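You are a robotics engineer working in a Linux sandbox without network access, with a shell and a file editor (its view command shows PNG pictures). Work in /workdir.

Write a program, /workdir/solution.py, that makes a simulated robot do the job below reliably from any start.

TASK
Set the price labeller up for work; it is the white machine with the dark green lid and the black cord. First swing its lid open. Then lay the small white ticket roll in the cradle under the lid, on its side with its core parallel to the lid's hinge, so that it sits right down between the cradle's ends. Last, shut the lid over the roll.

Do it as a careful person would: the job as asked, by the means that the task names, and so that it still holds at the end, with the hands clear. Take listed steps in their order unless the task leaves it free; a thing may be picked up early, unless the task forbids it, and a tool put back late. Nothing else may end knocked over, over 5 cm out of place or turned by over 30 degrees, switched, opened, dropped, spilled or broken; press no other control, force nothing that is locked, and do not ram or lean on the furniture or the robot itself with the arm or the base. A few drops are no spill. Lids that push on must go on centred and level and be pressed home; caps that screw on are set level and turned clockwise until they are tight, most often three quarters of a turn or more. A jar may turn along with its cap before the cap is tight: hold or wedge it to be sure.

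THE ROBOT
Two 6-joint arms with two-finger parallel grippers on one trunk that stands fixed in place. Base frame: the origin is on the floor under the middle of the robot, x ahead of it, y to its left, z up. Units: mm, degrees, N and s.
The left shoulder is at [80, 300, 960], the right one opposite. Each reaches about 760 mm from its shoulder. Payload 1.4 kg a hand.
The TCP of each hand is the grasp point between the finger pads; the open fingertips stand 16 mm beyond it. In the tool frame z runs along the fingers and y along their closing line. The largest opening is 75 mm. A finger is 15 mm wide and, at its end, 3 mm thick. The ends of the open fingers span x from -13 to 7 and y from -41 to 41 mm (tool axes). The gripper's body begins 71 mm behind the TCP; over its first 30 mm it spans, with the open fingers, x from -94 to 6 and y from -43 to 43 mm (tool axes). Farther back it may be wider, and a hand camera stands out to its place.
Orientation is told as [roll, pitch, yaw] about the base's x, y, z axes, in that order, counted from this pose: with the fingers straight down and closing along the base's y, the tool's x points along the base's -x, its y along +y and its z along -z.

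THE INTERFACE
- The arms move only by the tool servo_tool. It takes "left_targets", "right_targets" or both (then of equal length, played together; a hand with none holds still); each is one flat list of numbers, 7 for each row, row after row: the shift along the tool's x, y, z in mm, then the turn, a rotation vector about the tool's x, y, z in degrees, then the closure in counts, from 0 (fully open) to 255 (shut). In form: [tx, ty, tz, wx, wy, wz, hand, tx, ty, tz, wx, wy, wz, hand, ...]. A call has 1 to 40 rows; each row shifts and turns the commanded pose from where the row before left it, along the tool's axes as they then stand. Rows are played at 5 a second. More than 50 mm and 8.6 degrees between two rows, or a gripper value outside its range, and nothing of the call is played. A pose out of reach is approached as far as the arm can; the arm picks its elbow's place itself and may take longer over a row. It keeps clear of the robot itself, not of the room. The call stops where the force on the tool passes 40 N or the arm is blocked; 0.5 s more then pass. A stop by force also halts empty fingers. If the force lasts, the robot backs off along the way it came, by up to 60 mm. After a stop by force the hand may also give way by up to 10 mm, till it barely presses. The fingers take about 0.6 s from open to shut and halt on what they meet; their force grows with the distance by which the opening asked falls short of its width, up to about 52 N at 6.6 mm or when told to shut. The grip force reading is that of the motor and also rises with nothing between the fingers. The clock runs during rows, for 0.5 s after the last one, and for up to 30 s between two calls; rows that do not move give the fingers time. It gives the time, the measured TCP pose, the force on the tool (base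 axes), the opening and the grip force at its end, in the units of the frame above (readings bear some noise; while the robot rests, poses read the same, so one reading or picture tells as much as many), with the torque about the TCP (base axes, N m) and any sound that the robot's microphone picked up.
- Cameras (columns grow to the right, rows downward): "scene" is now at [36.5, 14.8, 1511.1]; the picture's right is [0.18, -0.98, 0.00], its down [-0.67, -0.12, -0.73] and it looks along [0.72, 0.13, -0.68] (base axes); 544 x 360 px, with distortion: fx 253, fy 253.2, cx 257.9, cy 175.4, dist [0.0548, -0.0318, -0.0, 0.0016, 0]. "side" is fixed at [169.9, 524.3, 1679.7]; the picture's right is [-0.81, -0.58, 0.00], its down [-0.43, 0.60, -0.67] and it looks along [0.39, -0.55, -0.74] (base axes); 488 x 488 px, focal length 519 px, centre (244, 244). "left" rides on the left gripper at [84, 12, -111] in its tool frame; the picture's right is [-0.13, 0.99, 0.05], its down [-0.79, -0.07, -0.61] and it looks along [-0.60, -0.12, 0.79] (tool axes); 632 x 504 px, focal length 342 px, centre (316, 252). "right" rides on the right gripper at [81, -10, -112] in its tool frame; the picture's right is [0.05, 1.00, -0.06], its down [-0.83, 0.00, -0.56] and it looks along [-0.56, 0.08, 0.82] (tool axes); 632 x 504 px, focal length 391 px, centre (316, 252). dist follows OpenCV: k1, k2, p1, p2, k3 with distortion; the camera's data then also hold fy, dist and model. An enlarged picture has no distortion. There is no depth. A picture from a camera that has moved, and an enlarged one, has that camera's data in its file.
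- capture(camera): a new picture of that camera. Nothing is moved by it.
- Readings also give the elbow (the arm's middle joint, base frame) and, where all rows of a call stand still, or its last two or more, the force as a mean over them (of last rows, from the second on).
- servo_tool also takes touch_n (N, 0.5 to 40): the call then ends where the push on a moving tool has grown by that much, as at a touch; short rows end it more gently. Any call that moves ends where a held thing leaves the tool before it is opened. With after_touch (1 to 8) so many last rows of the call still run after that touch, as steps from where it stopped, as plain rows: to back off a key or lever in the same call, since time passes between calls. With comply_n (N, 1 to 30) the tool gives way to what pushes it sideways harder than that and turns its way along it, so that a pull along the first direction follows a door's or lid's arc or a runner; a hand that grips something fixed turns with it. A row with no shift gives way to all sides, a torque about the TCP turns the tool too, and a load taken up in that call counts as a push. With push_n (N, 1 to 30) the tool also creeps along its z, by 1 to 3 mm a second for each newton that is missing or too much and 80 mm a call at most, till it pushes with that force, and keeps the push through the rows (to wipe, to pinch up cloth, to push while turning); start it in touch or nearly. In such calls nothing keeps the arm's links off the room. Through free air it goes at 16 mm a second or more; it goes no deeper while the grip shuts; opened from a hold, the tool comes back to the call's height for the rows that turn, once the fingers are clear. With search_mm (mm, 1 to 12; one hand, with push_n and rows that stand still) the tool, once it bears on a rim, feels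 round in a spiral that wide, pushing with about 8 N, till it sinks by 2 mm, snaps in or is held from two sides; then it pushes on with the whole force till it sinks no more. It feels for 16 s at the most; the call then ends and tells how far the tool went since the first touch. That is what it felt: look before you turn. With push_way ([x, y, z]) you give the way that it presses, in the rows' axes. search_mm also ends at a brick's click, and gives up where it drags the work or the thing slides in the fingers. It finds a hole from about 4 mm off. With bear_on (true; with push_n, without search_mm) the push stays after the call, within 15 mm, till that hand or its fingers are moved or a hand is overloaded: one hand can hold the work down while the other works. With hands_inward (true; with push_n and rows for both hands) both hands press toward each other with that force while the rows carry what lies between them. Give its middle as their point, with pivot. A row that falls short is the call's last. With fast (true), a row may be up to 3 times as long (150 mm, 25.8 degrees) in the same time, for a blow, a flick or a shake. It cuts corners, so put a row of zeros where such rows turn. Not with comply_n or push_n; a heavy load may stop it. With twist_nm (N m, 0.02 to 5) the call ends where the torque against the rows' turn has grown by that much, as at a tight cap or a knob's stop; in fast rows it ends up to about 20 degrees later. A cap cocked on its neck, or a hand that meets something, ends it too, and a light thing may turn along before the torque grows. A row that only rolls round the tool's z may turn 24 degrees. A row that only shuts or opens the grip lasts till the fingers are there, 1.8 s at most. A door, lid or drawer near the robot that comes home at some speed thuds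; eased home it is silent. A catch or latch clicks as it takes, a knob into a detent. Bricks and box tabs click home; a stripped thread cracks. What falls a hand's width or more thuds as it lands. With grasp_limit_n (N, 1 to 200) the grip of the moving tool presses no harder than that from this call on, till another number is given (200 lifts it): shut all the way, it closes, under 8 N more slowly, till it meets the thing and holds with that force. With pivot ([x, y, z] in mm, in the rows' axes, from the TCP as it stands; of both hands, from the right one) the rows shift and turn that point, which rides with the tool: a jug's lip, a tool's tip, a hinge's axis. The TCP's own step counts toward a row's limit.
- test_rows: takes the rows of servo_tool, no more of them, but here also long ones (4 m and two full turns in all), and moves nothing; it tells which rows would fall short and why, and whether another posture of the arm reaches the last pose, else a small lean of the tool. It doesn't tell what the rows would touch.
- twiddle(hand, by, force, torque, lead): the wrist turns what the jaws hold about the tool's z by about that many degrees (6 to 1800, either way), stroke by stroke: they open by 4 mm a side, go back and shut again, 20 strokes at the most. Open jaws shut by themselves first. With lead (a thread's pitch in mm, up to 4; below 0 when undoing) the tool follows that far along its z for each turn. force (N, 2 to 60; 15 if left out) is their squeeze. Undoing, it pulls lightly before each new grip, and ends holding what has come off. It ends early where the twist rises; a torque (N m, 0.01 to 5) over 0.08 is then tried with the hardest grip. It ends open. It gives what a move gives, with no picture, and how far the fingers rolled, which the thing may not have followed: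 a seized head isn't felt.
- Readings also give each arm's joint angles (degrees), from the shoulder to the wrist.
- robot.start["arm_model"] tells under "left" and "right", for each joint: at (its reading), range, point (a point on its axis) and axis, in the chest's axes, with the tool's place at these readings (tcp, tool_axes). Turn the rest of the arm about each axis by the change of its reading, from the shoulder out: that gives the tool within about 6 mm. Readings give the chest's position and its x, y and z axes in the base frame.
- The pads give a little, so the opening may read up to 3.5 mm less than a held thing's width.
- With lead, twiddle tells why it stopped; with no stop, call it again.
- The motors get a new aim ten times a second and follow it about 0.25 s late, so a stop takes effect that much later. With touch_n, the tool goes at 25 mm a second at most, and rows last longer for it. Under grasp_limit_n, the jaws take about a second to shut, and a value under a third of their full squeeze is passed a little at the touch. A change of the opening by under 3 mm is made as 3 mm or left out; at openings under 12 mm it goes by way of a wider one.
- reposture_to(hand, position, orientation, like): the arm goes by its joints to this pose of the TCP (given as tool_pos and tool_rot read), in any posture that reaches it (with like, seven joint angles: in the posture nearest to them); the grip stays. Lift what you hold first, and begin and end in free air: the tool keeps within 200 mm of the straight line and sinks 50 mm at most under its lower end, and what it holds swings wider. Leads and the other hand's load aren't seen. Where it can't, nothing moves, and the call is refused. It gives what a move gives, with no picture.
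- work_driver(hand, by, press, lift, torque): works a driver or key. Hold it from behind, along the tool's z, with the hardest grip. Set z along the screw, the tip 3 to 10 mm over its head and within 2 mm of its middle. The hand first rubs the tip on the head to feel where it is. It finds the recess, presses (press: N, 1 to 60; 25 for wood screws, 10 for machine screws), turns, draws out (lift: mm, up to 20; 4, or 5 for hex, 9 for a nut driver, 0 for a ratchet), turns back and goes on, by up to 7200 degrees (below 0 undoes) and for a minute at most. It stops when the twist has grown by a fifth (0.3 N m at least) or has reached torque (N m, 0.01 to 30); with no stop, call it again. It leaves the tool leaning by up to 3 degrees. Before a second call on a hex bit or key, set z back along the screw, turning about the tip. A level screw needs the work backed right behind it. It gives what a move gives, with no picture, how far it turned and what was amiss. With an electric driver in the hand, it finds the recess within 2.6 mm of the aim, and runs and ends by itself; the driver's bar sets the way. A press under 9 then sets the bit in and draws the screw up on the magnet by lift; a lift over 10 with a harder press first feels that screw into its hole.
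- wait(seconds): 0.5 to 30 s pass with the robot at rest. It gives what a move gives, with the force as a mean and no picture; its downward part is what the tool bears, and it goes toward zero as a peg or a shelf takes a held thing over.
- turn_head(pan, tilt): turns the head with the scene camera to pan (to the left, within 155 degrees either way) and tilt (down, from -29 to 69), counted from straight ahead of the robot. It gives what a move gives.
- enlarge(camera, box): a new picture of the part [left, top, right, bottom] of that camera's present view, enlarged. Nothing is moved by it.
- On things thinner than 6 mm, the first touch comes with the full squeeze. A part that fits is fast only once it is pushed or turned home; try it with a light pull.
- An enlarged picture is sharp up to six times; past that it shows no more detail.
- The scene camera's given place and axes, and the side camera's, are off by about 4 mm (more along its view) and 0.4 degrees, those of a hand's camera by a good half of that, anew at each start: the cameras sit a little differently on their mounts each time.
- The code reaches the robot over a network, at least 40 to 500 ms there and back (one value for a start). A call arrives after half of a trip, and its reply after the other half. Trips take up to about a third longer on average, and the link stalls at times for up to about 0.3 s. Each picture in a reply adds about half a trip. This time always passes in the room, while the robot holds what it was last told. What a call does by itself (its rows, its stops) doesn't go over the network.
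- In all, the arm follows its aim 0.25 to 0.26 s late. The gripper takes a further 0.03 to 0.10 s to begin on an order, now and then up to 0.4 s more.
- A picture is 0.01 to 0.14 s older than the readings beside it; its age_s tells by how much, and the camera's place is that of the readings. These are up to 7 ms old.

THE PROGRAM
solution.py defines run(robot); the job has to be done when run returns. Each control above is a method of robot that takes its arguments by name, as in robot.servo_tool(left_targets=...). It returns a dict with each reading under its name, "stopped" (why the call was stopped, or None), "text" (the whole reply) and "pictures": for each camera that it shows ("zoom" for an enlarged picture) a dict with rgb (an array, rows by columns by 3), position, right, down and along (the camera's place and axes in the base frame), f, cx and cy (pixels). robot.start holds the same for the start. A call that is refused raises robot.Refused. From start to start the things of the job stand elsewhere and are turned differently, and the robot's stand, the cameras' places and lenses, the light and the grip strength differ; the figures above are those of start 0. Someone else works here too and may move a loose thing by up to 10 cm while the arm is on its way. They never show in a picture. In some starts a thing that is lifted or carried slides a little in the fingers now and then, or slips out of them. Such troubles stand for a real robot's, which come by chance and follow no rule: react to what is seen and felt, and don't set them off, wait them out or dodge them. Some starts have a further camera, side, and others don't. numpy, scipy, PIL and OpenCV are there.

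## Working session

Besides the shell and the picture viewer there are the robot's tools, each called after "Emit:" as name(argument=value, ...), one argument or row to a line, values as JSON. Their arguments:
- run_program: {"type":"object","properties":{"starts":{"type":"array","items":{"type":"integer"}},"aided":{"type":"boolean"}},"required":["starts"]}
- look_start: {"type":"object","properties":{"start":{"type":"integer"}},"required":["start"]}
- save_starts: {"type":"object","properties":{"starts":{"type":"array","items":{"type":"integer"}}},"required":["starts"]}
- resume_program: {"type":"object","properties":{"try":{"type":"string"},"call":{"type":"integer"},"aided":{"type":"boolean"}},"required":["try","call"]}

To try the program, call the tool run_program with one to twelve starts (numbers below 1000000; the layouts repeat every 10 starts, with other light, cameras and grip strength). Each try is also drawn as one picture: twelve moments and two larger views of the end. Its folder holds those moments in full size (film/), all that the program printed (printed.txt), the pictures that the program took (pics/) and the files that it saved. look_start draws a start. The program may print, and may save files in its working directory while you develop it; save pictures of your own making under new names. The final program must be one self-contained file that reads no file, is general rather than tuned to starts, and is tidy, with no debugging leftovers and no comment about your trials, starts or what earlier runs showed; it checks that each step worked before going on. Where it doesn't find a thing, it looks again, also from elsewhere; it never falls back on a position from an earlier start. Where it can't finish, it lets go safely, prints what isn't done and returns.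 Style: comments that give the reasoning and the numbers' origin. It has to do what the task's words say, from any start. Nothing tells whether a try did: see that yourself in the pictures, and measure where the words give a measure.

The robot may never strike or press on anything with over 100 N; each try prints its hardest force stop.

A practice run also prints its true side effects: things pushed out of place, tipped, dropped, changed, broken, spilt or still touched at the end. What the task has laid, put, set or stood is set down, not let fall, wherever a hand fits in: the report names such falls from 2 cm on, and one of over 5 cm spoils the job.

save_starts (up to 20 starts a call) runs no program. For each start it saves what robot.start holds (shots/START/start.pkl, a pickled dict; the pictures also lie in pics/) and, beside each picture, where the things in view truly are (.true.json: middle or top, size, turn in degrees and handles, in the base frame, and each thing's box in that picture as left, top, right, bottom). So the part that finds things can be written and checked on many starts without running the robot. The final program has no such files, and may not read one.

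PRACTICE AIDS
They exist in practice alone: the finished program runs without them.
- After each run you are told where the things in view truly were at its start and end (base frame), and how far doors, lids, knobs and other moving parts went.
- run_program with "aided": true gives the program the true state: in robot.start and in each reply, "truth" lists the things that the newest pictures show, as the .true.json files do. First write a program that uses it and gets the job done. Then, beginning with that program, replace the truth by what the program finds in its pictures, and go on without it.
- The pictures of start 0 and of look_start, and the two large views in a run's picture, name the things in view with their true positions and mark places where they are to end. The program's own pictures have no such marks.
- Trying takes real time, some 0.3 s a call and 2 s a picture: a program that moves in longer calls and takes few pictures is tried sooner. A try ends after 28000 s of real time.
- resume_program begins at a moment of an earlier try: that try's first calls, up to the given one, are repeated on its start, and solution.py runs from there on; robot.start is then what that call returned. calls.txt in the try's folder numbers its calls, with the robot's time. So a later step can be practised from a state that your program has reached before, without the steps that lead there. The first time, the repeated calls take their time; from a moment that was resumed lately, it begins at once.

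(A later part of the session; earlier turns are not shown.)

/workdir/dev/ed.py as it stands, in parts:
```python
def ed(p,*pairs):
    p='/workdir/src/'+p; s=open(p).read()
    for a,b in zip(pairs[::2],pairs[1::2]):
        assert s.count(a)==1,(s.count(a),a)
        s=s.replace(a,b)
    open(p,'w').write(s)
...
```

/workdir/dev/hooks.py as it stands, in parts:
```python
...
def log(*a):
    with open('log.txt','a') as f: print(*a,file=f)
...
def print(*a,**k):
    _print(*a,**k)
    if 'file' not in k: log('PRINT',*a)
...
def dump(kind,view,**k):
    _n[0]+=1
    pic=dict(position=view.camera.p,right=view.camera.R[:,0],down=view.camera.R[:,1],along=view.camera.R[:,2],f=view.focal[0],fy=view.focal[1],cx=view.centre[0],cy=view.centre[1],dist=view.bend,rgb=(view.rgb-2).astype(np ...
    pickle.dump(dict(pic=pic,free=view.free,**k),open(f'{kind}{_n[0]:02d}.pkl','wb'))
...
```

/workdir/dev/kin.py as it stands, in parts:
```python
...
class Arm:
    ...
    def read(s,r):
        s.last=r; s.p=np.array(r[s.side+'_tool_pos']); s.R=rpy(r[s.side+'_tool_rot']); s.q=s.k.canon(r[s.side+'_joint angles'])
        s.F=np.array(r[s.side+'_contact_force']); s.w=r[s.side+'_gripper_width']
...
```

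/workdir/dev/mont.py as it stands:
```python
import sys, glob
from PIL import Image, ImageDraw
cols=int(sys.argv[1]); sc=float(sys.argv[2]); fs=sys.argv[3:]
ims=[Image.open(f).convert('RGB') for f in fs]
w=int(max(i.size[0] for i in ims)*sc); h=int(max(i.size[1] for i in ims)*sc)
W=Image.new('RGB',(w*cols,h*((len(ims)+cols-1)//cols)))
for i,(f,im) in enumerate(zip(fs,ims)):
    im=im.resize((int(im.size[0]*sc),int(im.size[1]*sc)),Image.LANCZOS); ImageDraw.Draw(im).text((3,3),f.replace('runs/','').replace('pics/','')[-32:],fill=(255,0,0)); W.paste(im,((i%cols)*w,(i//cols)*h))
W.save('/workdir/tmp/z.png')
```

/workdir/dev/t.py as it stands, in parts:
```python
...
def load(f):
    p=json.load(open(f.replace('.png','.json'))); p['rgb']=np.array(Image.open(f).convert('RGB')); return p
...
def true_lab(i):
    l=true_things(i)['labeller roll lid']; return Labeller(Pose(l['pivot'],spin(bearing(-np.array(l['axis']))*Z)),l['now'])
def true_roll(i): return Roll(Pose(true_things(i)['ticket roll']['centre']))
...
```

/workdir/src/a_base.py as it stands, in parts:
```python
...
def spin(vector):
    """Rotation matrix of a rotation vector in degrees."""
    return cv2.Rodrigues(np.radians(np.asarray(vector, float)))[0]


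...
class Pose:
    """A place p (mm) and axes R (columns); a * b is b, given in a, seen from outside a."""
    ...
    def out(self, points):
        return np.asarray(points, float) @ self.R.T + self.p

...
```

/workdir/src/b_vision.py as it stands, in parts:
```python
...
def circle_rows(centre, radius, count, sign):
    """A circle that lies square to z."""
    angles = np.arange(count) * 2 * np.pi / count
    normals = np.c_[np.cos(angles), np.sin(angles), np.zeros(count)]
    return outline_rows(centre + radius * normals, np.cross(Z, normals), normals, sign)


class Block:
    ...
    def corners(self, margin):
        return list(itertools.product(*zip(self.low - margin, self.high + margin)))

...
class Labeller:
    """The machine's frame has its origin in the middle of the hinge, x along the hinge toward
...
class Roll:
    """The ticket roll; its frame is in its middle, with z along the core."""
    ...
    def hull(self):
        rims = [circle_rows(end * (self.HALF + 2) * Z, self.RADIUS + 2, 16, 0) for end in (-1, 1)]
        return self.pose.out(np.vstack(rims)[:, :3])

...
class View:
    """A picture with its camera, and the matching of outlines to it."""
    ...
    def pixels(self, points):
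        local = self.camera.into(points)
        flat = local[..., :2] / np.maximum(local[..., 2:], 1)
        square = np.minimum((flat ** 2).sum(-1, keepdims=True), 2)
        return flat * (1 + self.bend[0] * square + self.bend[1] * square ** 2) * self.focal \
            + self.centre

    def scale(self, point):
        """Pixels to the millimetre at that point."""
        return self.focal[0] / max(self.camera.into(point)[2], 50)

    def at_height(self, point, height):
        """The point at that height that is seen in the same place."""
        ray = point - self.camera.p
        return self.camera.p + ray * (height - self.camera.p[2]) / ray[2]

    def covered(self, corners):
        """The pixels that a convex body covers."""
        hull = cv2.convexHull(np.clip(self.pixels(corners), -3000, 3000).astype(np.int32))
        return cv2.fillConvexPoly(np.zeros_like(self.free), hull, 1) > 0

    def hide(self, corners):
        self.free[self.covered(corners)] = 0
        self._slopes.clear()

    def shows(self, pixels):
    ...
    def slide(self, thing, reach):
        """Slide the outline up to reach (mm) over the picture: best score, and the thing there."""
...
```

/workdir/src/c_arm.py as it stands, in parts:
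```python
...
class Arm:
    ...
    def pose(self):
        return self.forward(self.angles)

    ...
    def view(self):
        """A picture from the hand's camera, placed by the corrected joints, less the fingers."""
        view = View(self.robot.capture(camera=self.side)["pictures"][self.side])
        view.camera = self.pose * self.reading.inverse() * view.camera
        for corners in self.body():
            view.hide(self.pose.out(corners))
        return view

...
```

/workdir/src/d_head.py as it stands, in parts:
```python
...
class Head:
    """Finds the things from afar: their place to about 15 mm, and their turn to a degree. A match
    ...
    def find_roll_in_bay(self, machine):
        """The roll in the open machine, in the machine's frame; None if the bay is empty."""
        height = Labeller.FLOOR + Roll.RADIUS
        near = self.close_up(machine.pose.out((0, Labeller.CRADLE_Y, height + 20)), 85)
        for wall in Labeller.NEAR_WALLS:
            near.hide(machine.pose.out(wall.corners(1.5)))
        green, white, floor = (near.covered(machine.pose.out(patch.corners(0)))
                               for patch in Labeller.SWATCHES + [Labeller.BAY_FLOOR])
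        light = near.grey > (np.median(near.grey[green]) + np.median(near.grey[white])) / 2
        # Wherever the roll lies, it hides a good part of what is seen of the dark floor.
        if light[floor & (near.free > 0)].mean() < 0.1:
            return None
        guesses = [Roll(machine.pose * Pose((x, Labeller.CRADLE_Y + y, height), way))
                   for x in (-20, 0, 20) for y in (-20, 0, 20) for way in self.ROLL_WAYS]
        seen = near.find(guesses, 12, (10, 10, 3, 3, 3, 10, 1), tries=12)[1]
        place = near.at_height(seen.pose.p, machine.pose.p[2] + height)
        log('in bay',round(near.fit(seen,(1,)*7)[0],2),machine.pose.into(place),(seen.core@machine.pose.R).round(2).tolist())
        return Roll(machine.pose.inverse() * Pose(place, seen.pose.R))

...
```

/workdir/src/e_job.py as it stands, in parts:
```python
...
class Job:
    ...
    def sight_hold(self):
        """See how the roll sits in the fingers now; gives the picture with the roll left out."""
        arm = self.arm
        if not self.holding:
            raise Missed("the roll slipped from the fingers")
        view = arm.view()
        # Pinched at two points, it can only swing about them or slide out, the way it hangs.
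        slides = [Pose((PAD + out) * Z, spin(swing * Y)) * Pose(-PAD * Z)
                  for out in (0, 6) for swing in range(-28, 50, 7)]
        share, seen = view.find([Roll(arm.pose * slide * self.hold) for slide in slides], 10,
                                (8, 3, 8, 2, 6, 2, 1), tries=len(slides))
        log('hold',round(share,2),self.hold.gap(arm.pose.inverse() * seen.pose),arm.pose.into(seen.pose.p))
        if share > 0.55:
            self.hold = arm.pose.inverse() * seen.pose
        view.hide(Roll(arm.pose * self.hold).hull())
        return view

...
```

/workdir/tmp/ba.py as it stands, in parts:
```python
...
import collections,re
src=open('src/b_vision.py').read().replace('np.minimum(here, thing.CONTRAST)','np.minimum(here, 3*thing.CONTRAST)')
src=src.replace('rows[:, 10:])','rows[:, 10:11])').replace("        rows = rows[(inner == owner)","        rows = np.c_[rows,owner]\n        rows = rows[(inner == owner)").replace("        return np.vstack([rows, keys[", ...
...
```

Emit:
run_program(
  starts=[4000,4111,4222,4333,4444,4555,4666,4777,4888,4999],
)

```text
start 4000: the program ran to its end; ended at 16 s after 9 calls; force stops 0; side effects: none; picture: runs/028_start4000/film.png
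truly, at the start (base frame, mm): labeller roll lid middle [746.0, 87.0, 976.0], turned to 9.6 degrees (shut 0.0, open 105.0); ticket roll middle [481.0, 62.0, 888.0], turned -97.0 degrees; right bench drawer middle [453.0, 139.0, 740.0], slid to 0.0 (shut 0.0, open 330.0); delivery note middle [604.0, -138.0, 859.0], turned -93.0 degrees; ink pad middle [742.0, -218.0, 867.0], turned -96.0 degrees; print key middle [712.0, 1.0, 961.0], slid to -0.0 (shut 0.0, open 2.0)
truly, at the end (base frame, mm): labeller roll lid middle [746.0, 87.0, 976.0], turned to 9.6 degrees (shut 0.0, open 105.0); ticket roll middle [481.0, 62.0, 888.0], turned -97.0 degrees; delivery note middle [604.0, -138.0, 859.0], turned -93.0 degrees; ink pad middle [742.0, -218.0, 867.0], turned -96.0 degrees; right bench drawer middle [453.0, 139.0, 740.0], slid to 0.0 (shut 0.0, open 330.0); print key middle [712.0, 1.0, 961.0], slid to -0.0 (shut 0.0, open 2.0); boxed bulb middle [798.0, 626.0, 917.0], turned -94.0 degrees
truly, parts that move: labeller roll lid turns from 0 (shut) to 105 (open) degrees: 9.6 at the start, 9.6 to 9.6 on the way, 9.6 at the end; right bench drawer slides from 0 (shut) to 330 (open) mm: 0 at the start, 0 to 0 on the way, 0 at the end; print key slides from 0 (shut) to 2 (open) mm: -0 at the start, -0 to -0 on the way, -0 at the end; clear key slides from 0 (shut) to 2 (open) mm: -0 at the start, -0 to -0 on the way, -0 at the end
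Giving up: the roll is out of reach. Not done: opening the lid; laying the roll in the cradle; shutting the lid; seeing that the labeller is in its place.

start 4111: the program ran to its end; ended at 138 s after 74 calls; force stops 0; side effects: none; picture: runs/028_start4111/film.png
truly, at the start (base frame, mm): labeller roll lid middle [753.0, 69.0, 975.0], turned to -0.0 degrees (shut 0.0, open 105.0); ticket roll middle [481.0, 13.0, 898.0], turned -97.0 degrees; right bench drawer middle [464.0, 143.0, 750.0], slid to 0.0 (shut 0.0, open 330.0); delivery note middle [595.0, -144.0, 869.0], turned -97.0 degrees; ink pad middle [766.0, -186.0, 877.0], turned -88.0 degrees
truly, at the end (base frame, mm): labeller roll lid middle [754.0, 68.0, 975.0], turned to -0.0 degrees (shut 0.0, open 105.0); ticket roll middle [757.0, 70.0, 932.0], turned -90.0 degrees; delivery note middle [595.0, -144.0, 869.0], turned -97.0 degrees; ink pad middle [766.0, -186.0, 877.0], turned -88.0 degrees; boxed bulb middle [767.0, 601.0, 927.0], turned -83.0 degrees; right bench drawer middle [464.0, 143.0, 750.0], slid to 0.0 (shut 0.0, open 330.0); print key middle [714.0, -15.0, 971.0], slid to -0.0 (shut 0.0, open 2.0)
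truly, parts that move: labeller roll lid turns from 0 (shut) to 105 (open) degrees: -0 at the start, -0 to 105 on the way, -0 at the end; right bench drawer slides from 0 (shut) to 330 (open) mm: 0 at the start, 0 to 0 on the way, 0 at the end; print key slides from 0 (shut) to 2 (open) mm: -0 at the start, -0 to -0 on the way, -0 at the end; clear key slides from 0 (shut) to 2 (open) mm: -0 at the start, -0 to -0 on the way, -0 at the end; surface spray trigger turns from 0 (shut) to 20 (open) degrees: -0 at the start, -0 to -0 on the way, -0 at the end

start 4222: the program ran to its end; ended at 170 s after 103 calls; force stops 0; side effects: none; picture: runs/028_start4222/film.png
truly, at the start (base frame, mm): labeller roll lid middle [757.0, 22.0, 992.0], turned to 16.8 degrees (shut 0.0, open 105.0); ticket roll middle [490.0, -1.0, 895.0], turned 79.0 degrees; labeller roll bay top [757.0, 22.0, 902.0], turned -1.0 degrees; right bench drawer middle [462.0, 64.0, 748.0], slid to 0.0 (shut 0.0, open 330.0); delivery note middle [621.0, -209.0, 867.0], turned -91.0 degrees; ink pad middle [785.0, -258.0, 875.0], turned -79.0 degrees
truly, at the end (base frame, mm): labeller roll lid middle [740.0, 30.0, 973.0], turned to -0.0 degrees (shut 0.0, open 105.0); ticket roll middle [734.0, 35.0, 930.0], turned 82.0 degrees; delivery note middle [621.0, -209.0, 867.0], turned -91.0 degrees; print key middle [698.0, -51.0, 969.0], slid to -0.0 (shut 0.0, open 2.0); ink pad middle [785.0, -258.0, 875.0], turned -79.0 degrees; toilet gel cap middle [686.0, 721.0, 1062.0], turned -164.0 degrees; boxed bulb middle [802.0, 533.0, 924.0], turned -64.0 degrees; toilet gel bottle middle [686.0, 721.0, 961.0], turned -164.0 degrees; clear key middle [752.0, -59.0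, 969.0], slid to -0.0 (shut 0.0, open 2.0)
truly, parts that move: labeller roll lid turns from 0 (shut) to 105 (open) degrees: 16.8 at the start, -0 to 104.8 on the way, -0 at the end; right bench drawer slides from 0 (shut) to 330 (open) mm: 0 at the start, 0 to 0 on the way, 0 at the end; print key slides from 0 (shut) to 2 (open) mm: -0 at the start, -0 to -0 on the way, -0 at the end; clear key slides from 0 (shut) to 2 (open) mm: -0 at the start, -0 to -0 on the way, -0 at the end; surface spray trigger turns from 0 (shut) to 20 (open) degrees: -0 at the start, -0 to -0 on the way, -0 at the end

start 4333: the program ran to its end; ended at 155 s after 85 calls; force stops 0; side effects: none; picture: runs/028_start4333/film.png
truly, at the start (base frame, mm): labeller roll lid middle [772.0, 138.0, 973.0], turned to -0.0 degrees (shut 0.0, open 105.0); ticket roll middle [480.0, 130.0, 895.0], turned -54.0 degrees; right bench drawer middle [482.0, 210.0, 748.0], slid to 0.0 (shut 0.0, open 330.0); delivery note middle [614.0, -76.0, 867.0], turned -96.0 degrees; print key middle [732.0, 55.0, 969.0], slid to -0.0 (shut 0.0, open 2.0)
truly, at the end (base frame, mm): labeller roll lid middle [764.0, 142.0, 973.0], turned to -0.0 degrees (shut 0.0, open 105.0); ticket roll middle [767.0, 148.0, 930.0], turned -100.0 degrees; delivery note middle [614.0, -76.0, 867.0], turned -96.0 degrees; right bench drawer middle [482.0, 210.0, 748.0], slid to 0.0 (shut 0.0, open 330.0)
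truly, parts that move: labeller roll lid turns from 0 (shut) to 105 (open) degrees: -0 at the start, -0 to 105 on the way, -0 at the end; right bench drawer slides from 0 (shut) to 330 (open) mm: 0 at the start, 0 to 0 on the way, 0 at the end; print key slides from 0 (shut) to 2 (open) mm: -0 at the start, -0 to -0 on the way, -0 at the end; clear key slides from 0 (shut) to 2 (open) mm: -0 at the start, -0 to -0 on the way, -0 at the end; surface spray trigger turns from 0 (shut) to 20 (open) degrees: -0 at the start, -0 to -0 on the way, -0 at the end

start 4444: the program ran to its end; ended at 77 s after 71 calls; force stops 0; side effects: none; picture: runs/028_start4444/film.png
truly, at the start (base frame, mm): labeller roll lid middle [784.0, 176.0, 975.0], turned to -0.0 degrees (shut 0.0, open 105.0); ticket roll middle [494.0, 93.0, 897.0], turned 117.0 degrees; right bench drawer middle [487.0, 202.0, 750.0], slid to 0.0 (shut 0.0, open 330.0); delivery note middle [663.0, -60.0, 869.0], turned -87.0 degrees
truly, at the end (base frame, mm): labeller roll lid middle [777.0, 254.0, 1039.0], turned to 104.9 degrees (shut 0.0, open 105.0); ticket roll middle [432.0, 199.0, 897.0], turned 128.0 degrees; right bench drawer middle [487.0, 202.0, 750.0], slid to 0.0 (shut 0.0, open 330.0); delivery note middle [663.0, -60.0, 869.0], turned -87.0 degrees; boxed bulb middle [721.0, 725.0, 926.0], turned -114.0 degrees
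truly, parts that move: labeller roll lid turns from 0 (shut) to 105 (open) degrees: -0 at the start, -0 to 105 on the way, 104.9 at the end; right bench drawer slides from 0 (shut) to 330 (open) mm: 0 at the start, 0 to 0 on the way, 0 at the end; print key slides from 0 (shut) to 2 (open) mm: -0 at the start, -0 to -0 on the way, -0 at the end; clear key slides from 0 (shut) to 2 (open) mm: -0 at the start, -0 to -0 on the way, -0 at the end; surface spray trigger turns from 0 (shut) to 20 (open) degrees: -0 at the start, -0 to -0 on the way, -0 at the end
Giving up: the ticket roll can't be seen on the bench. Not done: laying the roll in the cradle; shutting the lid; seeing that the labeller is in its place.

start 4555: the program ran to its end; ended at 161 s after 78 calls; force stops 0; side effects: none; picture: runs/028_start4555/film.png
truly, at the start (base frame, mm): labeller roll lid middle [768.0, 42.0, 980.0], turned to 10.1 degrees (shut 0.0, open 105.0); ticket roll middle [504.0, -40.0, 891.0], turned 85.0 degrees; delivery note middle [646.0, -195.0, 863.0], turned -87.0 degrees; right bench drawer middle [471.0, 67.0, 743.0], slid to 0.0 (shut 0.0, open 330.0); boxed bulb middle [686.0, 579.0, 920.0], turned -18.0 degrees; ink pad middle [840.0, -254.0, 871.0], turned -79.0 degrees; print key middle [742.0, -47.0, 964.0], slid to -0.0 (shut 0.0, open 2.0)
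truly, at the end (base frame, mm): labeller roll lid middle [740.0, 56.0, 968.0], turned to -0.0 degrees (shut 0.0, open 105.0); ticket roll middle [739.0, 57.0, 926.0], turned 86.0 degrees; delivery note middle [646.0, -195.0, 863.0], turned -87.0 degrees; boxed bulb middle [686.0, 579.0, 920.0], turned -18.0 degrees; toilet gel cap middle [714.0, 676.0, 1057.0], turned -117.0 degrees; toilet gel bottle middle [714.0, 676.0, 957.0], turned -117.0 degrees; print key middle [697.0, -25.0, 964.0], slid to -0.0 (shut 0.0, open 2.0); clear key middle [752.0, -34.0, 964.0], slid to -0.0 (shut 0.0, open 2.0)
truly, parts that move: labeller roll lid turns from 0 (shut) to 105 (open) degrees: 10.1 at the start, -0 to 105 on the way, -0 at the end; right bench drawer slides from 0 (shut) to 330 (open) mm: 0 at the start, 0 to 0 on the way, 0 at the end; print key slides from 0 (shut) to 2 (open) mm: -0 at the start, -0 to -0 on the way, -0 at the end; clear key slides from 0 (shut) to 2 (open) mm: -0 at the start, -0 to -0 on the way, -0 at the end; surface spray trigger turns from 0 (shut) to 20 (open) degrees: -0 at the start, -0 to -0 on the way, -0 at the end

start 4666: the program ran to its end; ended at 142 s after 69 calls; force stops 0; side effects: none; picture: runs/028_start4666/film.png
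truly, at the start (base frame, mm): labeller roll lid middle [779.0, 154.0, 970.0], turned to 10.9 degrees (shut 0.0, open 105.0); ticket roll middle [487.0, 92.0, 880.0], turned -35.0 degrees; labeller roll bay top [779.0, 155.0, 886.0], turned 7.0 degrees; right bench drawer middle [481.0, 157.0, 732.0], slid to 0.0 (shut 0.0, open 330.0); delivery note middle [675.0, -92.0, 852.0], turned -83.0 degrees; print key middle [760.0, 63.0, 953.0], slid to -0.0 (shut 0.0, open 2.0)
truly, at the end (base frame, mm): labeller roll lid middle [779.0, 153.0, 957.0], turned to -0.0 degrees (shut 0.0, open 105.0); ticket roll middle [773.0, 155.0, 914.0], turned -86.0 degrees; labeller roll bay top [779.0, 156.0, 886.0], turned 7.0 degrees; delivery note middle [675.0, -92.0, 852.0], turned -83.0 degrees; right bench drawer middle [481.0, 157.0, 732.0], slid to 0.0 (shut 0.0, open 330.0)
truly, parts that move: labeller roll lid turns from 0 (shut) to 105 (open) degrees: 10.9 at the start, -0 to 104 on the way, -0 at the end; right bench drawer slides from 0 (shut) to 330 (open) mm: 0 at the start, 0 to 0 on the way, 0 at the end; print key slides from 0 (shut) to 2 (open) mm: -0 at the start, -0 to -0 on the way, -0 at the end; clear key slides from 0 (shut) to 2 (open) mm: -0 at the start, -0 to -0 on the way, -0 at the end; surface spray trigger turns from 0 (shut) to 20 (open) degrees: -0 at the start, -0 to -0 on the way, -0 at the end

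start 4777: the program ran to its end; ended at 122 s after 69 calls; force stops 0; side effects: none; picture: runs/028_start4777/film.png
truly, at the start (base frame, mm): labeller roll lid middle [789.0, 267.0, 967.0], turned to -0.0 degrees (shut 0.0, open 105.0); ticket roll middle [501.0, 182.0, 890.0], turned -177.0 degrees; right bench drawer middle [491.0, 276.0, 742.0], slid to 0.0 (shut 0.0, open 330.0); print key middle [768.0, 178.0, 963.0], slid to -0.0 (shut 0.0, open 2.0); delivery note middle [682.0, 24.0, 861.0], turned -84.0 degrees; clear key middle [823.0, 183.0, 963.0], slid to -0.0 (shut 0.0, open 2.0)
truly, at the end (base frame, mm): labeller roll lid middle [789.0, 265.0, 967.0], turned to -0.0 degrees (shut 0.0, open 105.0); ticket roll middle [787.0, 265.0, 924.0], turned 97.0 degrees; right bench drawer middle [491.0, 276.0, 742.0], slid to 0.0 (shut 0.0, open 330.0); print key middle [769.0, 175.0, 963.0], slid to -0.0 (shut 0.0, open 2.0); delivery note middle [682.0, 24.0, 861.0], turned -84.0 degrees
truly, parts that move: labeller roll lid turns from 0 (shut) to 105 (open) degrees: -0 at the start, -0 to 105 on the way, -0 at the end; right bench drawer slides from 0 (shut) to 330 (open) mm: 0 at the start, 0 to 0 on the way, 0 at the end; print key slides from 0 (shut) to 2 (open) mm: -0 at the start, -0 to -0 on the way, -0 at the end; clear key slides from 0 (shut) to 2 (open) mm: -0 at the start, -0 to -0 on the way, -0 at the end; surface spray trigger turns from 0 (shut) to 20 (open) degrees: -0 at the start, -0 to -0 on the way, -0 at the end

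start 4888: the program ran to its end; ended at 111 s after 52 calls; force stops 0; side effects: none; picture: runs/028_start4888/film.png
truly, at the start (base frame, mm): labeller roll lid middle [764.0, 235.0, 960.0], turned to -0.0 degrees (shut 0.0, open 105.0); ticket roll middle [486.0, 123.0, 883.0], turned 112.0 degrees; right bench drawer middle [467.0, 253.0, 735.0], slid to 0.0 (shut 0.0, open 330.0); print key middle [741.0, 147.0, 956.0], slid to -0.0 (shut 0.0, open 2.0); delivery note middle [650.0, -4.0, 854.0], turned -86.0 degrees; clear key middle [796.0, 151.0, 956.0], slid to -0.0 (shut 0.0, open 2.0)
truly, at the end (base frame, mm): labeller roll lid middle [764.0, 233.0, 960.0], turned to -0.0 degrees (shut 0.0, open 105.0); ticket roll middle [761.0, 238.0, 917.0], turned 95.0 degrees; right bench drawer middle [467.0, 253.0, 735.0], slid to 0.0 (shut 0.0, open 330.0); delivery note middle [650.0, -4.0, 854.0], turned -86.0 degrees; print key middle [742.0, 144.0, 956.0], slid to -0.0 (shut 0.0, open 2.0)
truly, parts that move: labeller roll lid turns from 0 (shut) to 105 (open) degrees: -0 at the start, -0 to 105 on the way, -0 at the end; right bench drawer slides from 0 (shut) to 330 (open) mm: 0 at the start, 0 to 0 on the way, 0 at the end; print key slides from 0 (shut) to 2 (open) mm: -0 at the start, -0 to -0 on the way, -0 at the end; clear key slides from 0 (shut) to 2 (open) mm: -0 at the start, -0 to -0 on the way, -0 at the end; surface spray trigger turns from 0 (shut) to 20 (open) degrees: -0 at the start, -0 to -0 on the way, -0 at the end

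start 4999: the program ran to its end; ended at 148 s after 83 calls; force stops 0; side effects: none; picture: runs/028_start4999/film.png
truly, at the start (base frame, mm): labeller roll lid middle [773.0, 14.0, 967.0], turned to -0.0 degrees (shut 0.0, open 105.0); ticket roll middle [487.0, 0.0, 890.0], turned 66.0 degrees; delivery note middle [616.0, -200.0, 862.0], turned -97.0 degrees; right bench drawer middle [484.0, 87.0, 742.0], slid to 0.0 (shut 0.0, open 330.0); ink pad middle [779.0, -255.0, 870.0], turned -95.0 degrees; print key middle [734.0, -69.0, 963.0], slid to -0.0 (shut 0.0, open 2.0)
truly, at the end (base frame, mm): labeller roll lid middle [750.0, 30.0, 967.0], turned to -0.0 degrees (shut 0.0, open 105.0); ticket roll middle [747.0, 37.0, 924.0], turned 71.0 degrees; delivery note middle [616.0, -200.0, 862.0], turned -97.0 degrees; print key middle [694.0, -43.0, 963.0], slid to -0.0 (shut 0.0, open 2.0); ink pad middle [779.0, -255.0, 870.0], turned -95.0 degrees; clear key middle [746.0, -60.0, 963.0], slid to -0.0 (shut 0.0, open 2.0)
truly, parts that move: labeller roll lid turns from 0 (shut) to 105 (open) degrees: -0 at the start, -0 to 105 on the way, -0 at the end; right bench drawer slides from 0 (shut) to 330 (open) mm: 0 at the start, 0 to 0 on the way, 0 at the end; print key slides from 0 (shut) to 2 (open) mm: -0 at the start, -0 to -0 on the way, -0 at the end; clear key slides from 0 (shut) to 2 (open) mm: -0 at the start, -0 to -0 on the way, -0 at the end; surface spray trigger turns from 0 (shut) to 20 (open) degrees: -0 at the start, -0 to -0 on the way, -0 at the end
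```

```bash
cd /workdir && python3 dev/s.py 028 | cut -c1-420
```

```text
028_start4000 H(744,155,-3)10 m89 want0/39 ROLL(724,8 lying) !!END strayed 0 !!Giving up: the roll is out of reach. Not done: opening the lid; laying the roll in the cradle; shutting the lid; seeing that the labeller is in its place.
028_start4111 H(757,132,-6)-0 m90 want0/39 m88 d-8 tug11 H106 ROLL(478,9) r91 r86 aside H106 ROLL(445,185) r89 r85 h97 m83 sink21 h93 sink22 dz4 STOP[grip<lay_roll:l 100.8 grip<lay_roll at [72] H106 b95(4,-65,0.10) m86 press20 click H-0 !!END strayed -1
028_start4222 H(764,85,-1)17 m92 want18/39 ROLL(497,-2) r90 r94 aside m90 tray w11.8 H(755,94,-8)17 m92 want0/18 m92 d-8 H106 ROLL(467,199) r94 r95 h96(2,4,4°) m87 sink23 h100 sink23 dz2 H106 b99(-6,-62,-0.01) m87 press20 click H-0 !!END strayed 20
028_start4333 H(774,203,-7)-0 m90 want8/39 ROLL(476,130) r88 r78 aside m96 tray w9.6 H(770,207,-10)-0 m88 want0/29 m88 d-8 tug16 H106 ROLL(446,259) r72 r79 h96 m85 sink17 h95 sink16 dz6 H106 b95(1,-60,-0.02) m90 press20 click H-0 !!END strayed 9
028_start4444 H(784,250,3)-0 m88 d-8 tug13 H(779,242,5)106 ROLL(496,97) r85 r89 aside H106 !!END strayed 2 !!Giving up: the ticket roll can't be seen on the bench. Not done: laying the roll in the cradle; shutting the lid; seeing that the labeller is in its place.
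028_start4555 H(775,113,2)10 m92 want40/39 ROLL(513,-34) r90 r94 aside m84 tray w11.5 H(759,126,-8)10 m95 d-8 H106 ROLL(438,203) r94 r94 h97 m92 sink19 h96 sink19 dz0 H106 b98(-0,-65,0.07) m94 press20 click H0 !!END strayed 32
028_start4666 H(775,219,7)11 m94 d-11 H105 ROLL(491,93) r95 r94 aside H105 ROLL(446,200) r89 r94 h98 m88 sink21 h98 sink20 dz4 H105 b93(-6,-63,-0.06) m90 press20 click H-0 !!END strayed 1
028_start4777 H(785,338,6)-0 m81 d-8 tug11 H(782,334,7)106 ROLL(503,187) r79 r74 aside H106 ROLL(466,272) r78 r79 h98 m92 sink14 h97 sink13 dz6 H106 b96(-2,-66,-0.00) m85 press20 click H-0 !!END strayed 0
028_start4888 H(761,304,5)-0 m85 d-8 tug11 H106 ROLL(488,123) r82 r77 h91(-0,8,-0°) m85 sink13 h99 sink14 dz8 H106 b97(-2,-61,0.00) m85 press20 click H-0 !!END strayed 1
028_start4999 H(786,74,-7)-0 m89 want48/39 ROLL(492,-4) r89 r85 aside m90 tray w9.8 H(769,85,-18)-0 m87 d-8 tug11 H(776,87,-18)106 ROLL(431,191) r90 r87 h96 m95 sink25 h98 sink25 dz5 H106 b97(-5,-60,-0.00) m93 press20 click H-0 !!END strayed 29
```

```bash
cd /workdir && ls runs/028_start4000/pics/*.png runs/028_start4444/pics/0[4-7]*.png | xargs -n1 basename | tr '\n' ' '; cat runs/028_start4000/log.txt | cut -c1-150; python3 dev/mont.py 3 0.7 $(ls runs/028_start4000/pics/*.png | tail -2) $(ls runs/028_start4444/pics/*.png | grep -E "scene|zoom|side" | tail -25 | head -7)
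```

```text
000_left.png 000_right.png 000_scene.png 000_side.png 003_scene.png 004_zoom.png 007_left.png 008_scene.png 009_zoom.png 050_scene.png 051_zoom.png 052_zoom.png 053_scene.png 054_zoom.png 055_zoom.png 056_zoom.png 057_zoom.png 059_scene.png 060_zoom.png 061_zoom.png 062_zoom.png 063_zoom.png 065_scene.png 066_zoom.png 067_zoom.png 068_zoom.png 069_zoom.png 071_scene.png 072_zoom.png 073_zoom.png 074_zoom.png 075_zoom.png 076_side.png 077_zoom.png 078_zoom.png 079_zoom.png l 2.4 withdraw<let_go at [ 433.   420.9 1048. ] lag [ 2.2  0.9 -2.4] F [5.6 1.5 3. ] w 75.0 
r 4.9 withdraw<let_go at [ 429.8 -302.  1050.5] lag [-0.7 -2.3  0.1] F [ 4.7 -0.2  3.5] w 75.0 
HEAD machine [743.5 155.1 960. ] -2.6 9.7
l 10.0 move<overlook at [ 583.3   76.2 1029.9] lag [-2.   3.6 -0.2] F [-9.2  6.3 -4.3] w 75.0 
sight 0.89 [ 6.7 -5.  20.9  0.1 -2.5  0.3] 9.7
   -> [740.2 149.6 966.6] [ 2.4 -1.  -0.8]
wanted 0 allowed 38.99999999999994
roll [724.    7.7 883.5] [ 0.  1. -0.] [] []
PRINT END strayed 0
l 15.7 withdraw<let_go at [ 434.   421.  1047.7] lag [ 3.8  0.8 -2.2] F [ 0.1 -0.8 -0.4] w 75.0 
PRINT Giving up: the roll is out of reach. Not done: opening the lid; laying the roll in the cradle; shutting the lid; seeing that the labeller is in 
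```

View /workdir/tmp/z.png

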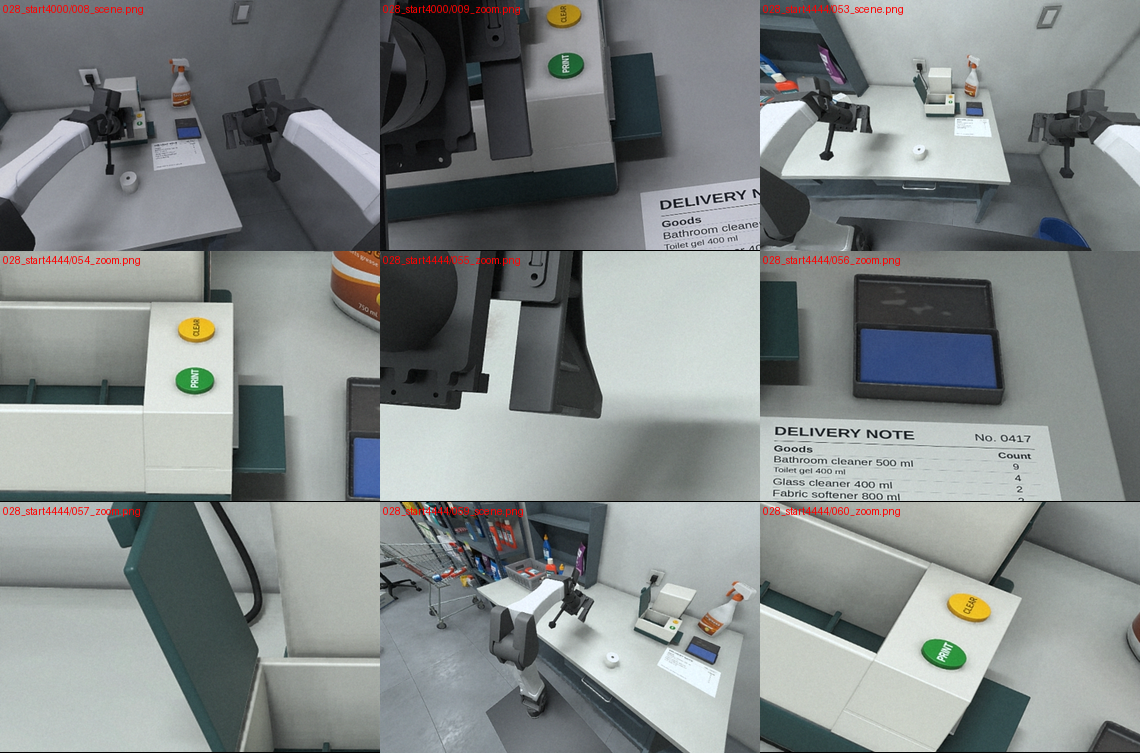

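Emit:
save_starts(
  starts=[5000,5001,5002,5003,5004,5005,5006,5007,5008,5009,5010,5011,5012,5013,5014,5015,5016,5017,5018,5019],
)

```text
shots/5000: start.pkl, pics/000_scene.true.json, pics/000_right.true.json, pics/000_left.true.json, pics/000_side.true.json
shots/5001: start.pkl, pics/000_scene.true.json, pics/000_right.true.json, pics/000_left.true.json, pics/000_side.true.json
shots/5002: start.pkl, pics/000_scene.true.json, pics/000_right.true.json, pics/000_left.true.json, pics/000_side.true.json
shots/5003: start.pkl, pics/000_scene.true.json, pics/000_right.true.json, pics/000_left.true.json, pics/000_side.true.json
shots/5004: start.pkl, pics/000_scene.true.json, pics/000_right.true.json, pics/000_left.true.json, pics/000_side.true.json
shots/5005: start.pkl, pics/000_scene.true.json, pics/000_right.true.json, pics/000_left.true.json, pics/000_side.true.json
shots/5006: start.pkl, pics/000_scene.true.json, pics/000_right.true.json, pics/000_left.true.json, pics/000_side.true.json
shots/5007: start.pkl, pics/000_scene.true.json, pics/000_right.true.json, pics/000_left.true.json, pics/000_side.true.json
shots/5008: start.pkl, pics/000_scene.true.json, pics/000_right.true.json, pics/000_left.true.json, pics/000_side.true.json
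shots/5009: start.pkl, pics/000_scene.true.json, pics/000_right.true.json, pics/000_left.true.json, pics/000_side.true.json
shots/5010: start.pkl, pics/000_scene.true.json, pics/000_right.true.json, pics/000_left.true.json, pics/000_side.true.json
shots/5011: start.pkl, pics/000_scene.true.json, pics/000_right.true.json, pics/000_left.true.json, pics/000_side.true.json
shots/5012: start.pkl, pics/000_scene.true.json, pics/000_right.true.json, pics/000_left.true.json, pics/000_side.true.json
shots/5013: start.pkl, pics/000_scene.true.json, pics/000_right.true.json, pics/000_left.true.json, pics/000_side.true.json
shots/5014: start.pkl, pics/000_scene.true.json, pics/000_right.true.json, pics/000_left.true.json, pics/000_side.true.json
shots/5015: start.pkl, pics/000_scene.true.json, pics/000_right.true.json, pics/000_left.true.json, pics/000_side.true.json
shots/5016: start.pkl, pics/000_scene.true.json, pics/000_right.true.json, pics/000_left.true.json, pics/000_side.true.json
shots/5017: start.pkl, pics/000_scene.true.json, pics/000_right.true.json, pics/000_left.true.json, pics/000_side.true.json
shots/5018: start.pkl, pics/000_scene.true.json, pics/000_right.true.json, pics/000_left.true.json, pics/000_side.true.json
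shots/5019: start.pkl, pics/000_scene.true.json, pics/000_right.true.json, pics/000_left.true.json, pics/000_side.true.json
```

Emit:
save_starts(
  starts=[5020,5021,5022,5023,5024,5025,5026,5027,5028,5029,5030,5031,5032,5033,5034,5035,5036,5037,5038,5039],
)

```text
shots/5020: start.pkl, pics/000_scene.true.json, pics/000_right.true.json, pics/000_left.true.json, pics/000_side.true.json
shots/5021: start.pkl, pics/000_scene.true.json, pics/000_right.true.json, pics/000_left.true.json, pics/000_side.true.json
shots/5022: start.pkl, pics/000_scene.true.json, pics/000_right.true.json, pics/000_left.true.json, pics/000_side.true.json
shots/5023: start.pkl, pics/000_scene.true.json, pics/000_right.true.json, pics/000_left.true.json, pics/000_side.true.json
shots/5024: start.pkl, pics/000_scene.true.json, pics/000_right.true.json, pics/000_left.true.json, pics/000_side.true.json
shots/5025: start.pkl, pics/000_scene.true.json, pics/000_right.true.json, pics/000_left.true.json, pics/000_side.true.json
shots/5026: start.pkl, pics/000_scene.true.json, pics/000_right.true.json, pics/000_left.true.json, pics/000_side.true.json
shots/5027: start.pkl, pics/000_scene.true.json, pics/000_right.true.json, pics/000_left.true.json, pics/000_side.true.json
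shots/5028: start.pkl, pics/000_scene.true.json, pics/000_right.true.json, pics/000_left.true.json, pics/000_side.true.json
shots/5029: start.pkl, pics/000_scene.true.json, pics/000_right.true.json, pics/000_left.true.json, pics/000_side.true.json
shots/5030: start.pkl, pics/000_scene.true.json, pics/000_right.true.json, pics/000_left.true.json, pics/000_side.true.json
shots/5031: start.pkl, pics/000_scene.true.json, pics/000_right.true.json, pics/000_left.true.json, pics/000_side.true.json
shots/5032: start.pkl, pics/000_scene.true.json, pics/000_right.true.json, pics/000_left.true.json, pics/000_side.true.json
shots/5033: start.pkl, pics/000_scene.true.json, pics/000_right.true.json, pics/000_left.true.json, pics/000_side.true.json
shots/5034: start.pkl, pics/000_scene.true.json, pics/000_right.true.json, pics/000_left.true.json, pics/000_side.true.json
shots/5035: start.pkl, pics/000_scene.true.json, pics/000_right.true.json, pics/000_left.true.json, pics/000_side.true.json
shots/5036: start.pkl, pics/000_scene.true.json, pics/000_right.true.json, pics/000_left.true.json, pics/000_side.true.json
shots/5037: start.pkl, pics/000_scene.true.json, pics/000_right.true.json, pics/000_left.true.json, pics/000_side.true.json
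shots/5038: start.pkl, pics/000_scene.true.json, pics/000_right.true.json, pics/000_left.true.json, pics/000_side.true.json
shots/5039: start.pkl, pics/000_scene.true.json, pics/000_right.true.json, pics/000_left.true.json, pics/000_side.true.json
```

Emit:
save_starts(
  starts=[5040,5041,5042,5043,5044,5045,5046,5047,5048,5049,5050,5051,5052,5053,5054,5055,5056,5057,5058,5059],
)

```text
shots/5040: start.pkl, pics/000_scene.true.json, pics/000_right.true.json, pics/000_left.true.json, pics/000_side.true.json
shots/5041: start.pkl, pics/000_scene.true.json, pics/000_right.true.json, pics/000_left.true.json, pics/000_side.true.json
shots/5042: start.pkl, pics/000_scene.true.json, pics/000_right.true.json, pics/000_left.true.json, pics/000_side.true.json
shots/5043: start.pkl, pics/000_scene.true.json, pics/000_right.true.json, pics/000_left.true.json, pics/000_side.true.json
shots/5044: start.pkl, pics/000_scene.true.json, pics/000_right.true.json, pics/000_left.true.json, pics/000_side.true.json
shots/5045: start.pkl, pics/000_scene.true.json, pics/000_right.true.json, pics/000_left.true.json, pics/000_side.true.json
shots/5046: start.pkl, pics/000_scene.true.json, pics/000_right.true.json, pics/000_left.true.json, pics/000_side.true.json
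shots/5047: start.pkl, pics/000_scene.true.json, pics/000_right.true.json, pics/000_left.true.json, pics/000_side.true.json
shots/5048: start.pkl, pics/000_scene.true.json, pics/000_right.true.json, pics/000_left.true.json, pics/000_side.true.json
shots/5049: start.pkl, pics/000_scene.true.json, pics/000_right.true.json, pics/000_left.true.json, pics/000_side.true.json
shots/5050: start.pkl, pics/000_scene.true.json, pics/000_right.true.json, pics/000_left.true.json, pics/000_side.true.json
shots/5051: start.pkl, pics/000_scene.true.json, pics/000_right.true.json, pics/000_left.true.json, pics/000_side.true.json
shots/5052: start.pkl, pics/000_scene.true.json, pics/000_right.true.json, pics/000_left.true.json, pics/000_side.true.json
shots/5053: start.pkl, pics/000_scene.true.json, pics/000_right.true.json, pics/000_left.true.json, pics/000_side.true.json
shots/5054: start.pkl, pics/000_scene.true.json, pics/000_right.true.json, pics/000_left.true.json, pics/000_side.true.json
shots/5055: start.pkl, pics/000_scene.true.json, pics/000_right.true.json, pics/000_left.true.json, pics/000_side.true.json
shots/5056: start.pkl, pics/000_scene.true.json, pics/000_right.true.json, pics/000_left.true.json, pics/000_side.true.json
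shots/5057: start.pkl, pics/000_scene.true.json, pics/000_right.true.json, pics/000_left.true.json, pics/000_side.true.json
shots/5058: start.pkl, pics/000_scene.true.json, pics/000_right.true.json, pics/000_left.true.json, pics/000_side.true.json
shots/5059: start.pkl, pics/000_scene.true.json, pics/000_right.true.json, pics/000_left.true.json, pics/000_side.true.json
```

```bash
cd /workdir && sed -n 8,14p runs/028_start4444/calls.txt | cut -c1-140; grep -l "lying" /dev/null; for d in runs/0{18,19,2}*; do python3 dev/s.py $(basename $d) | grep -q lying && echo -n "$d "; done; ls shots | wc -l
```

```text
8 9.2 s enlarge
9 12.2 s servo_tool
10 12.3 s capture
11 14.9 s servo_tool
12 16.5 s servo_tool
13 17.5 s servo_tool
14 19.5 s servo_tool
runs/022_start10 runs/022_start22 runs/022_start27 runs/022_start38 runs/028_start4000 80
```

```bash
cd /workdir && cat > tmp/ds.py <<'E'
exec(open('dev/t.py').read())
import re
num=lambda s:[float(x) for x in re.findall(r'-?\d+\.?\d*(?:e[-+]\d+)?',s)]
D=[];ZO=[];seen=set()
for f in sorted(glob.glob('shots/*/pics/000_scene.png'))+sorted(glob.glob('runs/*/pics/000_scene.png')):
    i=int(re.findall(r'(\d+)/pics',f)[0]) if re.findall(r'(\d+)/pics',f) else None
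    if i is None or i in seen or (f.startswith('runs') and not re.search(r'start\d+/pics',f)): continue
    seen.add(i); m=true_lab(i); D.append((f,m.pose.p,m.pose.R,m.angle,true_roll(i).pose.p,'start'))
for d in sorted(glob.glob('runs/02*')):
    try: L=open(d+'/log.txt').read().split('\n')
    except: continue
    P=[p for p in sorted(glob.glob(d+'/pics/*.png')) if re.search('scene|zoom|side',p) and '/000_' not in p]; k=0
    for l in L:
        n=num(l)
        if l.startswith('HEAD'): h=n
        if l.startswith('roll') and '4000' not in d:
            while k<len(P):
                p=P[k]; k+=1
                if 'zoom' not in p: sc=p; continue
                v=View(load(p))
                if np.linalg.norm(v.pixels(np.array(n[:3]))-v.size/2)<50:
                    kind='up' if abs(n[5])>.9 else 'lying'
                    D.append((sc,h[:3],spin(h[3]*Z),h[4],np.array(n[:3]),kind)); ZO.append((p,sc,np.array(n[:3]),kind)); break
for n in ('053_scene','059_scene','065_scene','071_scene','076_side'): D.append((f'runs/028_start4444/pics/{n}.png',(779,242,974),spin(5*Z),105,np.array((432,199,897)),'fail'))
D.append(('runs/028_start4000/pics/008_scene.png',(743.5,155,960),spin(-2.6*Z),9.7,np.array((481,62,888)),'fail'))
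pickle.dump((D,ZO),open('tmp/ds.pkl','wb')); print(len(D),len(ZO),[sum(d[5]==k for d in D) for k in ('start','up','lying')])
R=[]
for f,p,Rm,a,t,kind in D:
    if kind=='lying': continue
    v=View(load(f)); m=Labeller(Pose(p,Rm),a)
    s,r=v.slide(Roll(Pose(t)),20)
    rims=r.pose.out(np.vstack([circle_rows(e*(Roll.HALF-3)*Z,Roll.RADIUS-3,16,0) for e in (-1,1)])[:,:3])
    g=v.grey[v.covered(rims)]
    bench=np.median(v.grey[v.covered(m.pose.out(list(itertools.product((-330,-80),(-220,100),[Labeller.FOOT]))))])
    tray=np.median(v.grey[v.covered(m.pose.out(list(itertools.product((-35,35),(-208,-190),[-60]))))])
    R.append((*np.percentile(g,(10,25,50))/bench,tray/bench,bench,s))
np.set_printoptions(precision=2); print(np.percentile(R,(0,2,10,50,90,98,100),axis=0))
E
python3 tmp/ds.py
```

```text
241 113 [122, 109, 4]
[[  0.68   0.77   0.91   0.25 121.3    0.54]
 [  0.71   0.83   1.01   0.26 132.94   0.63]
 [  0.75   0.87   1.05   0.28 145.55   0.75]
 [  0.82   0.93   1.18   0.3  173.2    0.8 ]
 [  0.88   1.     1.32   0.33 201.     0.84]
 [  0.92   1.04   1.37   0.35 215.16   0.87]
 [  0.98   1.07   1.42   0.51 224.96   0.89]]
```

```bash
cd /workdir && python3 - <<'E'
exec(open('dev/ed.py').read())
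ed('b_vision.py','''    def hide(self, corners):
        self.free[self.covered(corners)] = 0
        self._slopes.clear()
''','''    def dark(self, width):
        """The dark patches of at least that width (px), with their blurred borders. Of the pale
        bench's brightness, white paper keeps 0.7 even in shade; the machine's green has 0.3."""
        dark = (self.grey < 0.55 * np.percentile(self.grey, 85)).astype(np.uint8)
        small, large = (np.ones((int(width + more) | 1,) * 2, np.uint8) for more in (0, 4))
        return cv2.dilate(cv2.erode(dark, small), large) > 0

    def hide(self, mask):
        self.free[mask] = 0
        self._slopes.clear()
''')
ed('c_arm.py',"view.hide(self.pose.out(corners))","view.hide(view.covered(self.pose.out(corners)))")
ed('e_job.py',"view.hide(Roll(arm.pose * self.hold).hull())","view.hide(view.covered(Roll(arm.pose * self.hold).hull()))")
ed('d_head.py',"near.hide(machine.pose.out(wall.corners(1.5)))","near.hide(near.covered(machine.pose.out(wall.corners(1.5))))")
E
cat > tmp/rk.py <<'E'
exec(open('dev/t.py').read())
D,ZO=pickle.load(open('tmp/ds.pkl','rb')); mode=int(sys.argv[1]); out=[]
for f,p,Rm,a,t,kind in D:
    view=View(load(f)); machine=Labeller(Pose(p,Rm),a)
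    height = machine.pose.p[2] + Labeller.FOOT + Roll.HALF
    places = list(itertools.product(range(330, 900, 110), range(-400, 701, 125), [height]))
    if mode:
        view.hide(view.dark(20*view.scale(machine.pose.p)))
        for b in Labeller.BLOCKS:
            if not b.dark: view.hide(view.covered(machine.pose.out(b.corners(8))))
    slid = [view.slide(Roll(Pose(place, way)), 70) for place in places for way in Head.ROLL_WAYS]
    spots=[]
    for s, rough in sorted(slid, key=lambda s: -s[0]):
        spot = view.at_height(rough.pose.p, height)
        if len(spots) < 12 and all(np.linalg.norm(spot - o[1]) > 40 for o in spots): spots.append((s,spot))
    good=[i for i,o in enumerate(spots) if np.linalg.norm((o[1]-t)[:2])<30]; bad=[o for i,o in enumerate(spots) if i not in good]
    rank=good[0] if good else 99; sc=spots[rank][0] if good else 0
    out.append((rank,sc,bad[0][0]))
    if rank>(0 if mode else 2) or kind in('fail','lying'): print(f,kind,rank,round(sc,2),round(bad[0][0],2),bad[0][1])
o=np.array(out); print(np.bincount(o[:,0].astype(int))[:12],np.percentile(o[:,1]-o[:,2],(0,2,10,50)).round(2).tolist())
E
time (python3 tmp/rk.py 0 > tmp/a1.txt & python3 tmp/rk.py 1 > tmp/a2.txt; wait); cat tmp/a1.txt; echo; cat tmp/a2.txt
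```

```text
runs/022_start10/pics/078_scene.png lying 1 0.73 0.8 [805.4   2.3 894.1]
runs/022_start22/pics/095_scene.png lying 1 0.73 0.74 [796.2 536.9 896. ]
runs/022_start27/pics/051_scene.png lying 0 0.78 0.75 [906.  206.2 886.1]
runs/022_start38/pics/053_scene.png lying 1 0.74 0.76 [834.4 155.  886.9]
runs/028_start4444/pics/053_scene.png fail 7 0.55 0.77 [871.9  99.1 897.5]
runs/028_start4444/pics/059_scene.png fail 9 0.55 0.82 [898.6  98.7 897.5]
runs/028_start4444/pics/065_scene.png fail 4 0.58 0.7 [907.2 108.7 897.5]
runs/028_start4444/pics/071_scene.png fail 3 0.59 0.8 [904.7 103.3 897.5]
runs/028_start4444/pics/076_side.png fail 1 0.59 0.59 [910.8  72.8 897.5]
runs/028_start4000/pics/008_scene.png fail 2 0.75 0.8 [723.8   7.6 883.5]
[196  28  13   1   1   0   0   1   0   1] [-0.27, -0.11, -0.03, 0.06]

shots/5012/pics/000_scene.png start 1 0.79 0.79 [831.9 559.3 895.5]
shots/5042/pics/000_scene.png start 1 0.73 0.77 [826.6 555.9 895.5]
shots/5052/pics/000_scene.png start 1 0.73 0.81 [824.5 561.9 895.5]
runs/021_start22/pics/000_scene.png start 1 0.77 0.79 [814.4 557.5 895.5]
runs/024_start2112/pics/000_scene.png start 1 0.74 0.76 [821.4 544.7 895.5]
runs/021_start22/pics/009_scene.png up 1 0.74 0.77 [807.6 557.4 897.7]
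runs/021_start22/pics/090_scene.png up 1 0.64 0.72 [796.2 536.9 896.2]
runs/022_start10/pics/078_scene.png lying 0 0.73 0.51 [ 978.3 -229.   894.1]
runs/022_start22/pics/009_scene.png up 1 0.74 0.77 [807.6 557.4 897.7]
runs/022_start22/pics/095_scene.png lying 1 0.46 0.74 [796.2 536.9 896. ]
runs/022_start27/pics/051_scene.png lying 0 0.69 0.49 [671.2 101.4 886.1]
runs/022_start38/pics/053_scene.png lying 0 0.63 0.44 [581.3 -80.8 886.9]
runs/023_start212/pics/009_scene.png up 1 0.73 0.75 [836.6 554.8 901.1]
runs/023_start212/pics/044_scene.png up 1 0.76 0.76 [839.5 564.9 898.7]
runs/024_start2112/pics/009_scene.png up 1 0.75 0.83 [822.7 561.4 893.1]
runs/024_start2112/pics/048_scene.png up 1 0.75 0.79 [818.8 552.  891. ]
runs/028_start4222/pics/067_scene.png up 1 0.67 0.72 [830.6 556.4 893.7]
runs/028_start4444/pics/053_scene.png fail 0 0.55 0.5 [ 776.8 -150.5  897.5]
runs/028_start4444/pics/059_scene.png fail 0 0.55 0.42 [ 758.3 -138.3  897.5]
runs/028_start4444/pics/065_scene.png fail 0 0.58 0.51 [ 777.5 -155.4  897.5]
runs/028_start4444/pics/071_scene.png fail 0 0.59 0.5 [ 776.7 -150.3  897.5]
runs/028_start4444/pics/076_side.png fail 0 0.59 0.36 [953.  -41.  897.5]
runs/028_start4000/pics/008_scene.png fail 0 0.75 0.56 [595.9 -64.5 883.5]
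[227  14] [-0.27, -0.04, 0.05, 0.2]
real	5m6.349s
user	10m4.594s
sys	0m0.728s
```

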